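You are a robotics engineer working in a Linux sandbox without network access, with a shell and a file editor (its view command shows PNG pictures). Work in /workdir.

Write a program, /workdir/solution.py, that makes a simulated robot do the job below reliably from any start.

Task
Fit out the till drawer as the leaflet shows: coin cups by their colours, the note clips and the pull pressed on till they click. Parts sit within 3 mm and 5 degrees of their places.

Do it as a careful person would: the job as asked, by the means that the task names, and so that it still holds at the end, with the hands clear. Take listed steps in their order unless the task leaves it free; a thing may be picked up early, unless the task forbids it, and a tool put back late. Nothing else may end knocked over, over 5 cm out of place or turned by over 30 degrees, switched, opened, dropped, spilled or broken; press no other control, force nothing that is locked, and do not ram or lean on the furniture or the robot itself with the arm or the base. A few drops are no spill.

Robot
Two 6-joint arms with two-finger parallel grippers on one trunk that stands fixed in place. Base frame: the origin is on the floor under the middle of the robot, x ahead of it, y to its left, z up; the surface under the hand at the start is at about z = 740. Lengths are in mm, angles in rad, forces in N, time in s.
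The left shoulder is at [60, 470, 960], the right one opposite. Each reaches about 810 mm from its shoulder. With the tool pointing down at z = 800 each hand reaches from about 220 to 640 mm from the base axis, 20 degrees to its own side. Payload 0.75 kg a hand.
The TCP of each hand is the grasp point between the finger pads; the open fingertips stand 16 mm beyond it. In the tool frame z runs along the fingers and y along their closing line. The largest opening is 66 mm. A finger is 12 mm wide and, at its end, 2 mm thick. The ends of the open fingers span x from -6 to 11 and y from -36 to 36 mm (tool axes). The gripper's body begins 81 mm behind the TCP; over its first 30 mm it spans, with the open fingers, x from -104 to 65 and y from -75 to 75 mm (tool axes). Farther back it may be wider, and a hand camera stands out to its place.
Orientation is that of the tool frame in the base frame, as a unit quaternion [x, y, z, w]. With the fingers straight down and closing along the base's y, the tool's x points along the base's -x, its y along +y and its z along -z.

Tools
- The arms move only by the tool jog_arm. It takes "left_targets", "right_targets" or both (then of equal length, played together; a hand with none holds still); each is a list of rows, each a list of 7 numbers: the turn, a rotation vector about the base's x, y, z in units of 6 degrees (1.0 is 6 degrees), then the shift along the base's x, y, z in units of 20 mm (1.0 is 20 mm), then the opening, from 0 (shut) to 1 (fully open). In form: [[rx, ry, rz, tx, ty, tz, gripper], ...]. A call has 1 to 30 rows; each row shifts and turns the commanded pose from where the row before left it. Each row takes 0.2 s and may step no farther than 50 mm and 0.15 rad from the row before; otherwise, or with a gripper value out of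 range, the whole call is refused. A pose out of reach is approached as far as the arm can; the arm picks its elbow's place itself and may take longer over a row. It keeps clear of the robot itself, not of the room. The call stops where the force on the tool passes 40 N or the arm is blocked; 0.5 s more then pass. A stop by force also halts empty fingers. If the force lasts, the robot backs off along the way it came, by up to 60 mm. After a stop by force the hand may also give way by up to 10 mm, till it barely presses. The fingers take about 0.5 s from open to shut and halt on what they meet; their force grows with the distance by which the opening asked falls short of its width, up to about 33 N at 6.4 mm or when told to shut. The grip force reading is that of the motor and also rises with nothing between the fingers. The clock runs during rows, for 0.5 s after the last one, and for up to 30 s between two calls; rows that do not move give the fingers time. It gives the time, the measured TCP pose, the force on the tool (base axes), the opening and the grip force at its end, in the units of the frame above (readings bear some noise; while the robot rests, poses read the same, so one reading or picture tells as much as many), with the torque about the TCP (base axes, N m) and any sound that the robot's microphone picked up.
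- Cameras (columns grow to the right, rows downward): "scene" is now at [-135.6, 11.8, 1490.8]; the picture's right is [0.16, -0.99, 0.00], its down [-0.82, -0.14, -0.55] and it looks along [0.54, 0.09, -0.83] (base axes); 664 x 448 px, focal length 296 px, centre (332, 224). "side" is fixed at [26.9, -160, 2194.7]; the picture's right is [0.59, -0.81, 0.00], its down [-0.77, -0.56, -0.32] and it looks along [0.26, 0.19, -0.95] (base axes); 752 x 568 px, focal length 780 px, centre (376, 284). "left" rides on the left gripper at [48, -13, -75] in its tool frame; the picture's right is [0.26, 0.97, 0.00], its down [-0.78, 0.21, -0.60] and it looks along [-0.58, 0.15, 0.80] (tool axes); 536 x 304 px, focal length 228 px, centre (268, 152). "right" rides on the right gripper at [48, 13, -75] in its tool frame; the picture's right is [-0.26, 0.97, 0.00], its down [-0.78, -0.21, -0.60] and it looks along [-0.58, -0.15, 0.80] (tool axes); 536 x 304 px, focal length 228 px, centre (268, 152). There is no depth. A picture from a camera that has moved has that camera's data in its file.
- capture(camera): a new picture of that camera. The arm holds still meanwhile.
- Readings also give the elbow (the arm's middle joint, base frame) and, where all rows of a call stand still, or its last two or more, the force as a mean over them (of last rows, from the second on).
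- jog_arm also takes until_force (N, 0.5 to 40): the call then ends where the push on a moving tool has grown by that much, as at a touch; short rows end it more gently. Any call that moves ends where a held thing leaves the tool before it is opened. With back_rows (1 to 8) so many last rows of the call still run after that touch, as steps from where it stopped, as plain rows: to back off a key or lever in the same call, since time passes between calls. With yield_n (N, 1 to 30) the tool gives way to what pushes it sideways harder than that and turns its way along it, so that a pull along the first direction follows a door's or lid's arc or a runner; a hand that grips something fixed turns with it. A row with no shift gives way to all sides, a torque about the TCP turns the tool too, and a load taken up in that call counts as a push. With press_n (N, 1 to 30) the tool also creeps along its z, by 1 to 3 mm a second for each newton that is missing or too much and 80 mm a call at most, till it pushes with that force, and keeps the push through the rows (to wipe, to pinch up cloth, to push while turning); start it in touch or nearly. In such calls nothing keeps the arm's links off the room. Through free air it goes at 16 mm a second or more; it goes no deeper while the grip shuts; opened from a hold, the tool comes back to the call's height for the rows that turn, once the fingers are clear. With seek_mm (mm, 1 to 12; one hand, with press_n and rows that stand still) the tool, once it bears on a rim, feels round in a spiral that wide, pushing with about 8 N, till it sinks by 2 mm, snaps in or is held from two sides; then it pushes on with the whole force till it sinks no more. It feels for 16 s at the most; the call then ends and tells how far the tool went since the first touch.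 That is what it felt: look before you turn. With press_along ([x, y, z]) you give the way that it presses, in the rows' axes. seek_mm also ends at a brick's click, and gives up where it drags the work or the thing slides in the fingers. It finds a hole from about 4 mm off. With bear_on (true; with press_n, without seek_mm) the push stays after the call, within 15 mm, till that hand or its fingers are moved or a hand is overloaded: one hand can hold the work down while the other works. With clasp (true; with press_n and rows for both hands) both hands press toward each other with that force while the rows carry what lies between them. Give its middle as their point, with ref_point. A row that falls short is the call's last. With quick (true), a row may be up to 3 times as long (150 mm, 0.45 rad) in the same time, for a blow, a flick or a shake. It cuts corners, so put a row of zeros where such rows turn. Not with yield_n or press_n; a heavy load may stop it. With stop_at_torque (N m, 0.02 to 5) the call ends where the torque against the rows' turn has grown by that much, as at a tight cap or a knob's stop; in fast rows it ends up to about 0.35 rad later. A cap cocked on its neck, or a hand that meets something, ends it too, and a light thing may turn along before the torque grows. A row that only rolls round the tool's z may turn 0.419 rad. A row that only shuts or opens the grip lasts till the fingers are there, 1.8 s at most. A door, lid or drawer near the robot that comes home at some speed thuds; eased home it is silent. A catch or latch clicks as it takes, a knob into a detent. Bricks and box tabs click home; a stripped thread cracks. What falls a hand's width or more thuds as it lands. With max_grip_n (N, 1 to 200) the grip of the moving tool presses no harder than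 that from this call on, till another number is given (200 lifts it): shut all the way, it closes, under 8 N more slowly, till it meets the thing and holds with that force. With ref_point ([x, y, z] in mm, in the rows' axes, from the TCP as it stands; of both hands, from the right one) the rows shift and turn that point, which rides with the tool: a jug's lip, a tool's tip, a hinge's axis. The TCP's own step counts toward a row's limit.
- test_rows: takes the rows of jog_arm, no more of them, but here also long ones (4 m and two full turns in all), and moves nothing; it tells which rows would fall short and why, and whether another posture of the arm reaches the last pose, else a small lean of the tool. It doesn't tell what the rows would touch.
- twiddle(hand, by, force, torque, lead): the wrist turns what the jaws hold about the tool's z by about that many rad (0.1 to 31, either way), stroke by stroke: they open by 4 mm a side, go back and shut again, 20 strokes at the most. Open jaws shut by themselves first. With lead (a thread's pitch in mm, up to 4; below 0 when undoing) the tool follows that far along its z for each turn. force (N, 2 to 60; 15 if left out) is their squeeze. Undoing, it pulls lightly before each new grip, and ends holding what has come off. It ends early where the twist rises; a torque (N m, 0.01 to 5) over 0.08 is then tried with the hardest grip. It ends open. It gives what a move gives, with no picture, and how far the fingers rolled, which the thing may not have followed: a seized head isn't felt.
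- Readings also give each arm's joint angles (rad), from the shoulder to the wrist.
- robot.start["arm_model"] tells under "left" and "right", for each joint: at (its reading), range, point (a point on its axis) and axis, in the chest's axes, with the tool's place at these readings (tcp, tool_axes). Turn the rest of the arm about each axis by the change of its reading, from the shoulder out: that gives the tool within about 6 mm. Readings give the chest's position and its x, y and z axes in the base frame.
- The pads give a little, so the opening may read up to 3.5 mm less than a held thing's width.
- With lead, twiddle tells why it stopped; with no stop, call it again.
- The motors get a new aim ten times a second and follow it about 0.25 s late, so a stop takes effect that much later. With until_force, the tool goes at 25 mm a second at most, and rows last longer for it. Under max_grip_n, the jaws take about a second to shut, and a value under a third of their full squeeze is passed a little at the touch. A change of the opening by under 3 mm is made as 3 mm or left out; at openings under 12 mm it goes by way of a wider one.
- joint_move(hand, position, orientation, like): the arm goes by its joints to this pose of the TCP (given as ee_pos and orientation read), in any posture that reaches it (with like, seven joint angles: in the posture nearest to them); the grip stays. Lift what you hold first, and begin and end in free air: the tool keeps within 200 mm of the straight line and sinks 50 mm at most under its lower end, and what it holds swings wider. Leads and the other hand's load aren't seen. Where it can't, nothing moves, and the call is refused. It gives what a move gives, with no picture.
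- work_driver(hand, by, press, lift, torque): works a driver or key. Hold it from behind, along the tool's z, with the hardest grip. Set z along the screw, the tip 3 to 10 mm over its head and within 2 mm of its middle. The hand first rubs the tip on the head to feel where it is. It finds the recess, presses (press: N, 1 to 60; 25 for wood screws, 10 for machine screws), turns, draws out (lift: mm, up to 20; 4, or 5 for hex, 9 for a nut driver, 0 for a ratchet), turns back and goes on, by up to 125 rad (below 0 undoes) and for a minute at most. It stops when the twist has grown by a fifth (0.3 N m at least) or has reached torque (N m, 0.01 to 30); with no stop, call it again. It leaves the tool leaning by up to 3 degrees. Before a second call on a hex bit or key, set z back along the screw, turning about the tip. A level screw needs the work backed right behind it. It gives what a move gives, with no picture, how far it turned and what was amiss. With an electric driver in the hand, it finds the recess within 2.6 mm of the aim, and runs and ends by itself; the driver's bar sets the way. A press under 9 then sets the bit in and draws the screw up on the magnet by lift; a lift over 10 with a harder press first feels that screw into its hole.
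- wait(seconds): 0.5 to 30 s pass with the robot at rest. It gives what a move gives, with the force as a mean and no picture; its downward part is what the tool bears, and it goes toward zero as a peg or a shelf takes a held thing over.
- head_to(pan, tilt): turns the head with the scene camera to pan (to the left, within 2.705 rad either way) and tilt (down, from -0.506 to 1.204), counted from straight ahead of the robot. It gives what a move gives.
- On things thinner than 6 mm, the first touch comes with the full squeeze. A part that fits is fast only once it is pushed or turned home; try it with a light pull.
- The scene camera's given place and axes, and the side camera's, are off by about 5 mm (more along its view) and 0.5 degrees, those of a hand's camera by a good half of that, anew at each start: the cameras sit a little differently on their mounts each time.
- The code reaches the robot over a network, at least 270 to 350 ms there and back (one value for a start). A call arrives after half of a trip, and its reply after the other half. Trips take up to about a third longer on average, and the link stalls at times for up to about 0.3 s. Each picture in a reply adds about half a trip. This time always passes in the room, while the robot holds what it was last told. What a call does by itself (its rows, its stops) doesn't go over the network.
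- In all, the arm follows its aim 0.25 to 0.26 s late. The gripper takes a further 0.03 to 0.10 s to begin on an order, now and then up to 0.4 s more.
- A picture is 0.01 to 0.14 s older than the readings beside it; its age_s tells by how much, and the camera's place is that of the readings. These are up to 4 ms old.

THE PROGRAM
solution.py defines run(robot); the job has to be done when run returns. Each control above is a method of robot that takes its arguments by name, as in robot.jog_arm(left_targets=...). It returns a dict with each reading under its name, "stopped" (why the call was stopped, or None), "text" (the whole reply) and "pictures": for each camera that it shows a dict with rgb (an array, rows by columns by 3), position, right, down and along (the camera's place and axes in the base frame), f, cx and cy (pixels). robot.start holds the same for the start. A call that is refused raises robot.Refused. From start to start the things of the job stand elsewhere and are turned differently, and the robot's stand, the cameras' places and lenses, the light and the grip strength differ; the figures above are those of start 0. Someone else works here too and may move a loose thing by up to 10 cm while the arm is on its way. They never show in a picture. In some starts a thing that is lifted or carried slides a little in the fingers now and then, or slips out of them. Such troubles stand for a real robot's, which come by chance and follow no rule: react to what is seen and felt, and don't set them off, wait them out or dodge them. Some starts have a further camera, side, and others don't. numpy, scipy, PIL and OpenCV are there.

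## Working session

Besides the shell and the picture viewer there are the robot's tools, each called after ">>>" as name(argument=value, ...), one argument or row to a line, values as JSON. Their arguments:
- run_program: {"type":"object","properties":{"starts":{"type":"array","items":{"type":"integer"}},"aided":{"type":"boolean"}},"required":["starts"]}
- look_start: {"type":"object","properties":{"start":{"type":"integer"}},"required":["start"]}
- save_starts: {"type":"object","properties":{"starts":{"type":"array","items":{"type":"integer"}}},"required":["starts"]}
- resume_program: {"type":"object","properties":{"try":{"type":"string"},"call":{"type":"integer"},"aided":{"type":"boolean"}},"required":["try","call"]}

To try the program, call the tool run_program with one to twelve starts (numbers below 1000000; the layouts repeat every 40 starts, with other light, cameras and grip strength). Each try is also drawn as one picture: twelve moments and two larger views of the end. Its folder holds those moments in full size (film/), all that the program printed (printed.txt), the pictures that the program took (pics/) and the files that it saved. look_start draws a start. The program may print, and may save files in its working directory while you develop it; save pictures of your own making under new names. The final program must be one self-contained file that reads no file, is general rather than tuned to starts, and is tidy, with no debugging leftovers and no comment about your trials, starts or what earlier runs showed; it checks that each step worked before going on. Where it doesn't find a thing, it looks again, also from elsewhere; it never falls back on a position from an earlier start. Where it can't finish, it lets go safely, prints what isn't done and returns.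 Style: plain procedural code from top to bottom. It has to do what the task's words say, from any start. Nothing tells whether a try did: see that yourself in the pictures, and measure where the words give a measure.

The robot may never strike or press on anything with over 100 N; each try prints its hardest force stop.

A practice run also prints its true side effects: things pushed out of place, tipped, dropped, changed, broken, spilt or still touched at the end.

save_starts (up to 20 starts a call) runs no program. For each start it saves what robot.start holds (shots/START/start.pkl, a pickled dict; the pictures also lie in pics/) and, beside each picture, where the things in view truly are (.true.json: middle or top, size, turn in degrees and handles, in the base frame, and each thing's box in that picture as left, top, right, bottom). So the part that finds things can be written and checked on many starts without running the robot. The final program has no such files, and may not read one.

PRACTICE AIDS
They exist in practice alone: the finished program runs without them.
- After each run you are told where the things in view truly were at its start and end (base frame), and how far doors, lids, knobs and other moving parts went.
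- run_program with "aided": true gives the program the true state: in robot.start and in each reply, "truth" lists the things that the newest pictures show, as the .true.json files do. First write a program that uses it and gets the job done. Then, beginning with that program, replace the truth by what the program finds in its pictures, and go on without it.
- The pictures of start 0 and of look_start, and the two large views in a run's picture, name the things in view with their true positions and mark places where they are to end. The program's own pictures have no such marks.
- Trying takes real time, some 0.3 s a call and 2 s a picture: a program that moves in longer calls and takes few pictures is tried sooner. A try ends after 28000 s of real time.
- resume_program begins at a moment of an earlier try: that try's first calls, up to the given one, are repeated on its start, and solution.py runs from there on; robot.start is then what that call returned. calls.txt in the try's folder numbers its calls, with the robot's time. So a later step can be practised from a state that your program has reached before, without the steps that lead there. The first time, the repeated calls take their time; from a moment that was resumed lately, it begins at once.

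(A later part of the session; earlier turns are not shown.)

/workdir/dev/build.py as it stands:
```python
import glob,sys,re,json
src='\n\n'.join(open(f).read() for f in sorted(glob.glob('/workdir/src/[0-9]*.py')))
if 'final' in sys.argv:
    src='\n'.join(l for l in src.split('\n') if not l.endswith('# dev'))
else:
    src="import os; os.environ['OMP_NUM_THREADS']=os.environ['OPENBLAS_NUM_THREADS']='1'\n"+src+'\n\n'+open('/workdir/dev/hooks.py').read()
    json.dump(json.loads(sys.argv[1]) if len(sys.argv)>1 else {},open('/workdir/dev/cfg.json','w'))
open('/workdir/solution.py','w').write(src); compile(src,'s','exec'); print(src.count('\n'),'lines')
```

View /workdir/runs/062_start753/film.png

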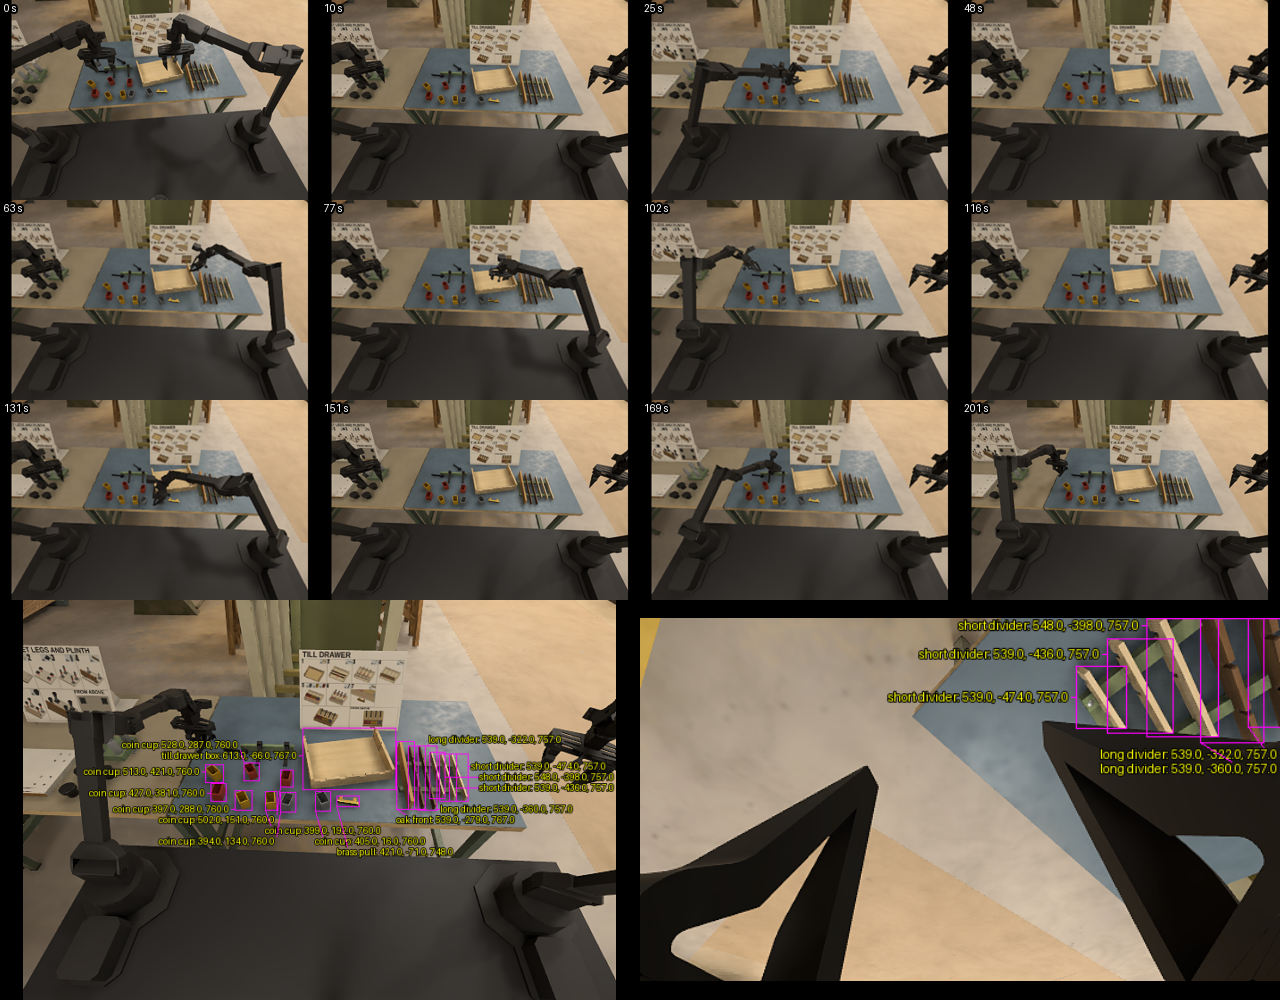

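```bash
cd /workdir && python3 dev/build.py final && cp solution.py dev/final_v2.py && cp dev/final_v1.py solution.py && cat dev/names.py && (python3 -m pyflakes dev/final_v2.py || true); sed -n 1,420p dev/final_v2.py
```

```text
2839 lines
"""undefined / unused global names in solution.py"""
import ast,builtins,symtable,re
src=open('/workdir/solution.py').read(); top=symtable.symtable(src,'s','exec')
defined={s.get_name() for s in top.get_symbols() if s.is_assigned() or s.is_imported() or s.is_namespace()}
used=set()
def walk(t):
    for s in t.get_symbols():
        if s.is_referenced() and (s.is_global() or t is top):
            used.add(s.get_name())
            if s.get_name() not in defined and not hasattr(builtins,s.get_name()): print('UNDEFINED',s.get_name(),'in',t.get_name())
    for c in t.get_children(): walk(c)
walk(top); print('unused:',sorted(n for n in defined-used if n!='run' and not n.startswith('dev_')))
"""Fits out the till drawer: long dividers, short dividers, front, coin cups, note clips, pull.

Every thing is a set of convex pieces. Its edges are fitted to the pictures, and one Kalman filter
keeps the places of all things together with the errors of the joints and of the cameras' mounts.
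Each part is taken, passed from hand to hand where one hand cannot do it all, seated, and checked.
Lengths are in mm and angles in rad; a frame is a 4 x 4 matrix; a twist is (shift, rotation vector).
"""
from types import SimpleNamespace as Record

import cv2
import numpy as np
from scipy.spatial import ConvexHull
from scipy.spatial.distance import cdist
from scipy.spatial.transform import Rotation

cv2.setNumThreads(1)
X, Y, Z = 0, 1, 2
DEG = np.pi / 180
rng = np.random.default_rng(1)
inv, norm = np.linalg.inv, np.linalg.norm


# ---------------------------------------------------------------- frames and arm kinematics

LINKS = [((0, 0, 0), Z), ((0, 0, 0), Y), ((59.55, 0, 300), Y), ((0, 0, 300), Z), ((0, 0, 0), Y), ((0, 0, 0), Z)]
WRIST_TO_TCP = 199.7
HOVER = 70.
JOINT_LOW = np.array([-3.0, -1.75, 0.45, -2.6, 0.25, -2.98])
JOINT_HIGH = np.array([3.0, 1.2, 3.0, 2.6, 2.12, 2.98])


def shift(x=0., y=0., z=0.):
    M = np.eye(4)
    M[:3, 3] = x, y, z
    return M


def shifts(steps):
    M = np.tile(np.eye(4), (len(steps), 1, 1))
    M[:, :3, 3] = steps
    return M


def spin(axis, angle):
    """The turn about a coordinate axis; an array of angles gives a stack of frames."""
    M = np.zeros(np.shape(angle) + (4, 4)) + np.eye(4)
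    i, j = (axis + 1) % 3, (axis + 2) % 3
    M[..., i, i] = M[..., j, j] = np.cos(angle)
    M[..., j, i] = np.sin(angle)
    M[..., i, j] = -np.sin(angle)
    return M


def frame_of(twist):
    M = shift(*twist[:3])
    M[:3, :3] = Rotation.from_rotvec(twist[3:]).as_matrix()
    return M


def twist_of(M):
    return np.r_[M[:3, 3], Rotation.from_matrix(M[:3, :3]).as_rotvec()]


def gap(A, B):
    """The shift and the turn that lead from frame A to frame B, in the base's axes."""
    return np.r_[B[:3, 3] - A[:3, 3], Rotation.from_matrix(B[:3, :3] @ A[:3, :3].T).as_rotvec()]


def adjoint(M):
    R = M[:3, :3]
    return np.block([[R, np.cross(M[:3, 3], R.T).T], [np.zeros((3, 3)), R]])


def apply(M, points):
    return points @ np.swapaxes(M[..., :3, :3], -1, -2) + (M[..., None, :3, 3] if M.ndim > 2 else M[:3, 3])


def unit(v):
    return v / (norm(v, axis=-1, keepdims=True) + 1e-12)


def shoulder(side):
    return np.array([60., 470. * side, 960.])


def joint_frames(side, q):
    """The frames after each of the six joints, and the tool's."""
    frames = [shift(*shoulder(side))]
    for (offset, axis), angle in zip(LINKS, q):
        frames.append(frames[-1] @ shift(*offset) @ spin(axis, -side * angle if axis == Z else angle))
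    return frames[1:] + [frames[-1] @ shift(z=WRIST_TO_TCP)]


def forward(side, q):
    return joint_frames(side, q)[-1]


def joint_twists(side, q, about=(0, 0, 0)):
    """The 6 x 6 matrix that takes small joint motions to the tool's twist about a point."""
    frames = joint_frames(side, q)
    axes = np.array([M[:3, axis] * (-side if axis == Z else 1) for M, (_, axis) in zip(frames, LINKS)])
    return np.vstack([np.cross([M[:3, 3] - about for M in frames[:6]], axes).T, axes.T])


def backward(side, M):
    """The joint angles, elbow up, for a tool frame or a stack of them."""
    wrist = M[..., :3, 3] - WRIST_TO_TCP * M[..., :3, 2] - shoulder(side)
    upper, fore, crank = np.hypot(59.55, 300), 300, np.arctan2(59.55, 300)
    bend = np.arccos(np.clip(((wrist ** 2).sum(-1) - upper ** 2 - fore ** 2) / (2 * upper * fore), -1, 1))
    heading = np.arctan2(wrist[..., Y], wrist[..., X])
    lift = (np.arctan2(norm(wrist[..., :2], axis=-1), wrist[..., Z]) - crank
            - np.arctan2(fore * np.sin(bend), upper + fore * np.cos(bend)))
    W = spin(Y, -lift - bend - crank) @ spin(Z, -heading) @ M
    return np.stack([-side * heading, lift, bend + crank, -side * np.arctan2(W[..., 1, 2], W[..., 0, 2]),
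                     np.arccos(np.clip(W[..., 2, 2], -1, 1)), -side * np.arctan2(W[..., 2, 1], -W[..., 2, 0])], -1)


# ---------------------------------------------------------------- solids made of convex pieces

COLOURS = dict(table=(110, 135, 165), birch=(235, 205, 150), walnut=(120, 80, 55), oak=(215, 160, 95),
               green=(140, 170, 115), red=(200, 70, 55), yellow=(215, 175, 50), grey=(150, 152, 160),
               black=(60, 58, 62), brass=(190, 150, 50), white=(240, 240, 240), hole=(80, 55, 30))
MOST_CORNERS, MOST_FACES = 16, 12


def prism(outline, axis, low, high):
    return np.vstack([np.insert(np.array(outline, float), axis, v, 1) for v in (low, high)])


def block(x0, x1, y0, y1, z0, z1):
    return prism([(x0, y0), (x1, y0), (x1, y1), (x0, y1)], Z, z0, z1)


def octagon(a, b, radius):
    return [(a + radius * np.cos(t), b + radius * np.sin(t)) for t in np.arange(22.5, 360, 45) * DEG]


def spans(low, high, gaps):
    """What is left of a stretch when gaps, each (middle, width), are cut out."""
    ends = [low] + [c + s * w / 2 for c, w in sorted(gaps) for s in (-1, 1)] + [high]
    return list(zip(ends[::2], ends[1::2]))


def faces(corners):
    planes = ConvexHull(corners).equations
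    same = np.abs(planes[:, None] - planes).max(2) < 1e-5
    return planes[same.argmax(1) == np.arange(len(planes))]


def distance(planes, points):
    """How far each point is at least from the pieces; below 0 inside."""
    flat = planes.reshape(-1, 4)
    return (points @ flat[:, :3].T + flat[:, 3]).reshape(len(points), *planes.shape[:2]).max(2).min(1)


def enter(planes, start, ray):
    """How far along each ray, and by which face, it enters the piece paired with it."""
    slope = np.einsum('nfk,nk->nf', planes[..., :3], ray)
    slope[slope == 0] = 1e-12
    reach = -(np.einsum('nfk,nk->nf', planes[..., :3], start) + planes[..., 3]) / slope
    near = np.where(slope < 0, reach, -1e12)
    far, depth = np.where(slope > 0, reach, 1e12).min(1), near.max(1)
    return np.where((depth < far) & (depth > 0), depth, np.inf), near.argmax(1)


def edge_samples(pieces, step):
    """Rows of (piece, corner, other corner, share of the way) along all edges of the pieces."""
    rows = []
    for k, corners in enumerate(pieces):
        planes = faces(corners)
        on = (np.abs(corners @ planes[:, :3].T + planes[:, 3]) < 1e-5) * 1
        for i, j in np.argwhere(np.triu(on @ on.T >= 2, 1)):
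            length = norm(corners[i] - corners[j])
            count = int(np.ceil(length / step / (1 + length / 100))) if length > 1 else 0
            rows += [(k, i, j, (n + .5) / count) for n in range(count)]
    return rows


def openness(planes, corners, plane):
    """The share of the light that reaches a face past the pieces close to it."""
    corners = corners[np.abs(corners @ plane[:3] + plane[3]) < 1e-5]
    spots = rng.dirichlet(np.full(len(corners), .6), 60) @ corners + .05 * plane[:3]
    spots = spots[distance(planes, spots) > 0]
    if len(spots) == 0:
        return 1.
    spots, rays, n = np.resize(spots, (60, 3)), unit(unit(rng.normal(size=(60, 3))) + plane[:3]), len(planes)
    depth = enter(np.tile(planes, (60, 1, 1)), np.repeat(spots, n, 0), np.repeat(rays, n, 0))[0]
    return np.mean(depth.reshape(60, n).min(1) > 15)


def skin(pieces, step):
    """Points all over the pieces' surface, about a step apart."""
    points = list(pieces) + [[pieces[k][i] + t * (pieces[k][j] - pieces[k][i]) for k, i, j, t in edge_samples(pieces, step / 3)]]
    for corners in pieces:
        for a, b, c in corners[ConvexHull(corners).simplices]:
            points.append(rng.dirichlet(np.ones(3), int(2 * norm(np.cross(b - a, c - a)) / step ** 2)) @ [a, b, c])
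    points = np.vstack(points)
    return points[np.unique((points / step).round(), axis=0, return_index=True)[1]]


def solid(pieces, colour, step=2.5, holes=()):
    """A shape: its pieces, points on its real edges, and the shade of its faces. Holes are drawn as dark patches."""
    colours = [colour] * len(pieces) + ['hole'] * len(holes)
    pieces = [*pieces, *holes]
    corners = np.array([np.resize(c, (MOST_CORNERS, 3)) for c in pieces])
    planes = np.array([np.resize(faces(c), (MOST_FACES, 4)) for c in pieces])
    rows = edge_samples(pieces, step)
    a, b = (np.array([pieces[row[0]][row[n]] for row in rows]) for n in (1, 2))
    points, tangents = a + (b - a) * np.array([row[3:] for row in rows]), unit(b - a)
    u = unit(np.cross(tangents, [.3, .5, .81]))
    ring = np.array([np.cos(t) * u + np.sin(t) * np.cross(tangents, u) for t in np.arange(.7, 360, 10) * DEG])
    inside = np.array([distance(planes, points + .05 * way) < 0 for way in ring])
    real = (np.abs(inside.sum(0) - 18) > 1) & (inside.sum(0) < 35)
    light = [np.resize([openness(planes, c, face) for face in faces(c)], MOST_FACES) for c in pieces]
    middles = np.array([pieces[row[0]].mean(0) for row in rows])
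    inner = points + rng.uniform(.15, .8, (len(rows), 1)) * (middles - points)
    low, high = corners.min((0, 1)), corners.max((0, 1))
    return Record(corners=corners, planes=planes, points=points[real], tangents=tangents[real], colour=colour,
                  outward=-unit((ring * inside[..., None]).sum(0))[real], inner=inner[real], low=low, high=high,
                  middle=(low + high) / 2, radius=norm(high - low) / 2, skin=skin(pieces, 2.4 * step),
                  tint=(.35 + .65 * np.array(light))[..., None] * np.array([COLOURS[c] for c in colours])[:, None])


def joined(shape, more, offset):
    """The shape together with another one that is shifted by an offset and lies within its bounds."""
    added = dict(corners=more.corners + offset, points=more.points + offset, inner=more.inner + offset,
                 planes=more.planes - (more.planes[..., :3] @ offset)[..., None] * [0, 0, 0, 1],
                 tangents=more.tangents, outward=more.outward, tint=more.tint)
    return Record(**{**vars(shape), **{key: np.concatenate([vars(shape)[key], rows]) for key, rows in added.items()}})


# ---------------------------------------------------------------- the shapes of the things and of the robot

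TABLE, FLOOR, PLATFORM, PLATFORM_TOP = 740., 8., 160., 835.
FRONT_SLOT, LONG_SLOTS, SHORT_SLOTS, NOTCHES = -105., (-81., -25.), (-72., 0., 72.), (-108., -36., 36., 108.)
RIM = np.array([(-152., -116, 0), (152, -116, 0), (152, 116, 0), (-152, 116, 0)])


def post(a, b, low, high, ease_a, ease_b):
    """The outline of what stands between two slots, with a bevel on each side that is eased."""
    return [(a, low), (b, low), *([(b, high - 1.8), (b - 1.3, high)] if ease_b else [(b, high)]),
            *([(a + 1.3, high), (a, high - 1.8)] if ease_a else [(a, high)])]


def box_shape():
    """Origin under the middle, x along the long dividers, y toward the back wall."""
    pieces = [block(-152, 152, -116, 116, 0, 7.7)]
    for s in (-1, 1):
        pieces.append(block(s * 146.4, s * 152, -116, 116, 7.7, 54))
        for n, (a, b) in enumerate(spans(-116, 116, [(FRONT_SLOT, 12.5)] + [(y, 6.4) for y in LONG_SLOTS])):
            pieces.append(prism(post(a, b, 7.7, 54, n > 0, n < 3), X, s * 141, s * 146.4))
    notches, slots = [(x, 21.2) for x in NOTCHES], [(x, 6.4) for x in SHORT_SLOTS]
    pieces.append(block(-141, 141, 111.5, 116, 7.7, 36))
    pieces += [block(a, b, 111.5, 116, 36, 42) for a, b in spans(-141, 141, notches)]
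    pieces += [block(a, b, 106, 111.5, 7.7, 36) for a, b in spans(-141, 141, slots)]
    pieces += [prism(post(a, b, 36, 42, n in (2, 4, 6), n in (1, 3, 5)), Y, 106, 111.5)
               for n, (a, b) in enumerate(spans(-141, 141, notches + slots))]
    return solid(pieces, 'birch', 3)


def divider_shape(length, notches, side, colour):
    """Origin in the middle; the notches are in the upper (side 1) or the lower half (-1)."""
    teeth = [prism(post(a, b, 0, 13, n > 0, n < len(notches)), Y, -3, 3) * [1, 1, side]
             for n, (a, b) in enumerate(spans(-length / 2, length / 2, [(x, 6.6) for x in notches]))]
    return solid([block(-length / 2, length / 2, -3, 3, -13 * side, 0)] + teeth, colour)


def front_shape():
    """Origin in the middle; the holes face -y."""
    return solid([block(-145, 145, -6, 6, -23, 23)], 'oak', holes=[prism(octagon(x, 0, 4), Y, -6.1, -5) for x in (-24, 24)])


def cup_shape(colour):
    """Origin in the middle."""
    return solid([block(-16, 16, -24.5, 24.5, -20, -17)] + [block(13 * s, 16 * s, -24.5, 24.5, -17, 20) for s in (-1, 1)]
                 + [block(-13, 13, 21.5 * s, 24.5 * s, -17, 20) for s in (-1, 1)], colour)


def clip_shape():
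    """Origin between the jaws' roots; the tongue points to -y."""
    bends = [(-8.2, 3.3), (-77, -25.4), (-89.3, -21.8)]
    tongue = [prism([(y, z + t) for y, z in bends[k:k + 2] for t in (-1.45, 1.45)], X, -8.1, 8.1) for k in (0, 1)]
    return solid([block(-10, 10, -8.2, 8.2, 0, 16.5)] + [block(-10, 10, 5.4 * s, 8.2 * s, -10.5, 0) for s in (-1, 1)] + tongue, 'black')


def pull_shape():
    """The pegs point to +y; the posts end at y = 7."""
    bar = [(-10 + y * a, z * b) for y, z in [(5, 6), (3, 7.8)] for a in (-1, 1) for b in (-1, 1)]
    return solid([prism(bar, X, -38, 38)] + [block(x - 6, x + 6, -5, 7, -6, 6) for x in (-24, 24)]
                 + [prism(octagon(x, 0, 2.8), Y, 7, 15) for x in (-24, 24)], 'brass')


def rail_shape():
    return solid([block(-107, 107, -4.6, 4.6, 0, 27.3), block(-107, 107, 4.6, 34, 0, 4.3)], 'green')


def rack_shape():
    return solid([block(52 * s, 72 * s, -118, 118, 0, 14) for s in (-1, 1)]
                 + [block(-52, 52, 98 * s, 118 * s, 0, 3.7) for s in (-1, 1)], 'green')


def leaflet_shape():
    return solid([prism([(0, 0), (2, 0), (167, 254), (165, 254)], X, -213, 213)], 'white')


def taper(*sections):
    return np.array([(x, y, z) for z, x0, x1, y0, y1 in sections for x in (x0, x1) for y in (y0, y1)], float)


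def finger_shape(side):
    """In the tool frame, with the hand shut."""
    root = prism([(-22.4, -39.7), (18.8, -39.7), (26.5, -47), (29, -52), (27, -58), (19, -63), (-19, -63), (-25, -55)], Y, 5.6, 23)
    pieces = [taper((16, -2.3, 7.6, 0, 1), (-39.7, -22.4, 18.8, 5.6, 25.2)), root, block(-19, 19, 7, 25, -81, -63)]
    return solid([piece * [1, side, 1] for piece in pieces], 'black', 2.2)


def hand_shape(side):
    return solid([block(-24, 24, -75, 75, -112, -81), block(-30, 30, -32, 32, -215, -112),
                  block(24, 65, -15 * side - 12, -15 * side + 12, -95, -73),
                  prism([(-24, -100), (-66, -100), (-92, -88), (-106, -118), (-70, -140), (-24, -140)], Y, -23, 23)], 'black', 7)


# ---------------------------------------------------------------- what is known, and how well

world = Record(nodes=[], cov=np.zeros((0, 0)))


def spread_of(mm, degrees):
    return np.diag(np.r_[np.broadcast_to(mm, 3), np.broadcast_to(degrees, 3) * DEG] ** 2)


def add_node(name, parent, M, spread, shape=None, **more):
    """Something with six unknowns in the filter. Its frame M is counted from its parent's and is None till found."""
    n = len(world.cov)
    node = Record(name=name, parent=parent, M=M, shape=shape, slot=slice(n, n + 6), side=0, **more)
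    world.nodes.append(node)
    world.cov = np.pad(world.cov, (0, 6))
    doubt(node, spread)
    return node


def doubt(node, spread):
    world.cov[node.slot] = world.cov[:, node.slot] = 0
    world.cov[node.slot, node.slot] = spread


def pose(node):
    return np.eye(4) if node is None else pose(node.parent) @ node.M


def known(node):
    return node is None or node.M is not None and known(node.parent)


def loosen(thing, spread, about=None):
    """Adds doubt about the thing's place, counted in the given frame, else in the base's axes at the thing."""
    M = pose(thing)
    turn = adjoint(inv(M) @ (shift(*M[:3, 3]) if about is None else about))
    world.cov[thing.slot, thing.slot] += turn @ spread @ turn.T


def put(thing, parent, M, spread, about=None):
    """Takes the thing to be at frame M and to go with the parent from now on."""
    thing.parent, thing.M = parent, inv(pose(parent)) @ M
    doubt(thing, 0)
    loosen(thing, spread, about)


def sway(node):
    """How the node's frame moves, as a twist in the base frame, with each of the filter's unknowns."""
    J = np.zeros((6, len(world.cov)))
    while node is not None:
        if node.side:
            J[:, node.slot] = J[:, node.play.slot] = joint_twists(node.side, backward(node.side, node.M))
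        else:
            J[:, node.slot] = adjoint(pose(node))
        node = node.parent
    return J


def relation(thing, viewer):
    """How the thing's frame, seen from the viewer, moves with the unknowns; and the spread that this gives."""
    J = adjoint(inv(pose(thing))) @ (sway(thing) - sway(viewer))
    return J, J @ world.cov @ J.T + spread_of(.02, .01)


def learn(thing, viewer, fit):
    """Takes a fit of the thing in the viewer's picture into the filter."""
    J, spread = relation(thing, viewer)
    gain = world.cov @ J.T @ inv(np.eye(6) + fit.info @ (spread + spread_of(.08, .04)))
    change = gain @ fit.pull
    world.cov = world.cov - gain @ fit.info @ J @ world.cov
    world.cov = (world.cov + world.cov.T) / 2
    for node in world.nodes:
        if node.side:
            node.offset = node.offset + change[node.slot]
            node.slack = node.slack + change[node.play.slot]
            node.M = forward(node.side, node.q + node.offset + node.slack)
        elif node.M is not None:
            node.M = node.M @ frame_of(change[node.slot])


def camera_frame(shot):
    M = shift(*shot['position'])
    M[:3, :3] = Rotation.from_matrix(np.array([shot['right'], shot['down'], shot['along']]).T).as_matrix()
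    return M


def sharpen(side, q, point, place):
    """The joint angles next to q that bring a point of the tool to the place read for it."""
    near = apply(forward(side, q), point)
    return q + np.linalg.pinv(joint_twists(side, q, near)[:3]) @ (place - near)


def read_joints(reply, name, side):
    return sharpen(side, np.delete(np.array(reply[name + '_joint angles'], float), 2), np.zeros(3), reply[name + '_ee_pos'])


def add_arm(name, side, start):
    q = read_joints(start, name, side)
python3.13: No module named pyflakes
```

```bash
cd /workdir && sed -n '/^85 /,$p' runs/062_start793/trace.txt | cut -c1-170
```

```text
85 213 closed left note clip 16.4 15.4
87 215     fit l note clip  n108 s0.62 w0.55 u2 d4.9 
89 220     fit l note clip  n108 s0.61 w0.54 u1 d0.4 
89 220     fit l note clip again n109 s0.62 w0.56 u1 d1.0 
93 228 pick cost 4.31 ['note clip', 'left'] [np.int64(111), 13]
95 230     fit l note clip  n178 s0.65 w0.55 u1 d1.1 
97 232     fit l note clip  n169 s0.64 w0.56 u1 d0.3 
101 241 TROUBLE the fingers met something on the way to the note clip
102 243 pick cost 5.54 ['note clip', 'left'] [np.int64(110), 13]
104 248     fit l note clip  n102 s0.49 w0.45 u0 d0.9 
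104 248     fit l note clip again n102 s0.49 w0.45 u0 d0.9 
104 248     fit l note clip again n102 s0.49 w0.45 u0 d0.9 
106 251     fit l note clip  n133 s0.59 w0.55 u1 d0.5 
106 251     fit l note clip again n135 s0.59 w0.55 u1 d0.5 
109 256 TROUBLE the fingers met something on the way to the note clip
110 258 pick cost 5.3 ['note clip', 'left'] [np.int64(110), 13]
112 259     fit l note clip  n82 s0.35 w0.31 u3 d6.2 BAD
112 259     fit l note clip again n81 s0.41 w0.39 u1 d6.6 
112 259     fit l note clip again n88 s0.46 w0.40 u1 d6.7 
114 262     fit l note clip  n123 s0.29 w0.21 u1 d0.2 BAD
114 262     fit l note clip again n123 s0.27 w0.22 u2 d1.6 BAD
114 262     fit l note clip again n134 s0.61 w0.59 u4 d4.6 
117 267 closed left note clip 16.4 15.4
```

```bash
cd /workdir && cp dev/final_v2.py solution.py && python3 dev/names.py; grep -n "dev_\|# dev\|open(\|traceback" solution.py; diff dev/final_v1.py dev/final_v2.py | grep -c '^[<>]'; diff dev/final_v1.py dev/final_v2.py | cut -c1-150 | grep -v '^>' | head -90
```

```text
unused: []
125
1660c1660
<                     misses=0, inspected=False, leads=np.zeros(0))
---
1808c1808
<     square = frame_of(np.r_[0, 0, 0, np.cross(across, [0, 1, 0])])
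---
1956,1961c1956,1961
< def plan_nudge(arm, part, count=12000):
<     """The best way for the arm to shift a part toward more room and nearer to an arm.
<     It drags the part by a grasp that need not be square, or else pushes it with shut fingers."""
<     skin, others, grasps = apply(pose(part), part.shape.skin), bodies_on_table(part), part.kind.grasps
<     index, skews = rng.integers(len(grasps.frames), size=4 * count), rng.uniform(-1, 1, (4 * count, 3)) * [.25, .25, .7]
<     pads = pose(part) @ grasps.frames[index] @ shift(*PAD)
---
1963c1963
<     tools, middle = pads @ shift(*-PAD), skin.mean(0)
---
1965,1969c1965,1990
<     able = np.resize(able[stance_cost(arm, tools[able], 0, others) < np.inf], count)
<     heading, length, run_up, extra = rng.uniform([-np.pi, 20, 8, 8], [np.pi, 90, 35, 30], (count, 4)).T
<     ways, pushes = spin(Z, heading)[:, :3, X], rng.random(count) < .4
<     moves, openings = ways * length[:, None], np.where(pushes, 0, np.minimum(grasps.widths[index[able]] + extra, 66))
<     starts, ends = shifts(-ways * (pushes * run_up)[:, None]) @ tools[able], shifts(moves) @ tools[able]
---
1972,1974c1993,1995
<     lever = np.abs(np.cross(pads[able, :3, 3] - middle, ways)[:, Z])
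<     losses = norm((middle + moves - [400, np.copysign(330, middle[Y]), 0]) * [.2, .12, 0], axis=1) + pads[able, Z, 3] / 5
<     losses += np.where(pushes, 9 + lever / 3, 10 * norm(skews[able], axis=1)) + np.where(room > 0, -room / 2 - 3 * passage, np.inf)
---
1977,1978c1998,2038
<     costs = losses[best] + 2 * stance_cost(arm, starts[best], openings[best], bodies_on_table()) + stance_cost(arm, ends[best], openings[best], othe
<     return [(costs[k], arm, starts[best[k]], ends[best[k]], openings[best[k]]) for k in cheapest(costs, 1)]
---
1981c2041
< def nudge(part):
---
1983c2043
<     choices = [choice for arm in world.arms for choice in plan_nudge(arm, part)]
---
1987,1993c2047,2048
<     _, arm, start, end, opening = min(choices, key=lambda choice: choice[0])
<     park(other(arm))
<     arm.opening = opening
<     travel(arm, shift(z=HOVER) @ start)
<     slide(arm, shift(z=25) @ start)
<     settle(arm, shift(z=18) @ start, -np.eye(3)[Z], 1)
<     distrust_cups_near(part)
---
1995,1999c2050
<     slide(arm, start, 5, learning=0)
<     set_fingers(arm, 0, max_grip_n=part.kind.force)
<     for M in (start, end):
<         slide(arm, shift(z=8 if opening else 0) @ M, 5, learning=0)
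<     set_fingers(arm, opening)
---
2223,2224c2274,2275
<     """For a part that cannot be taken: slides the box off it, or else pushes the part."""
<     part.misses = 0
---
2229,2230c2280,2281
<     if not (beside_box and bring_box(places, part)):
<         nudge(part)
---
```

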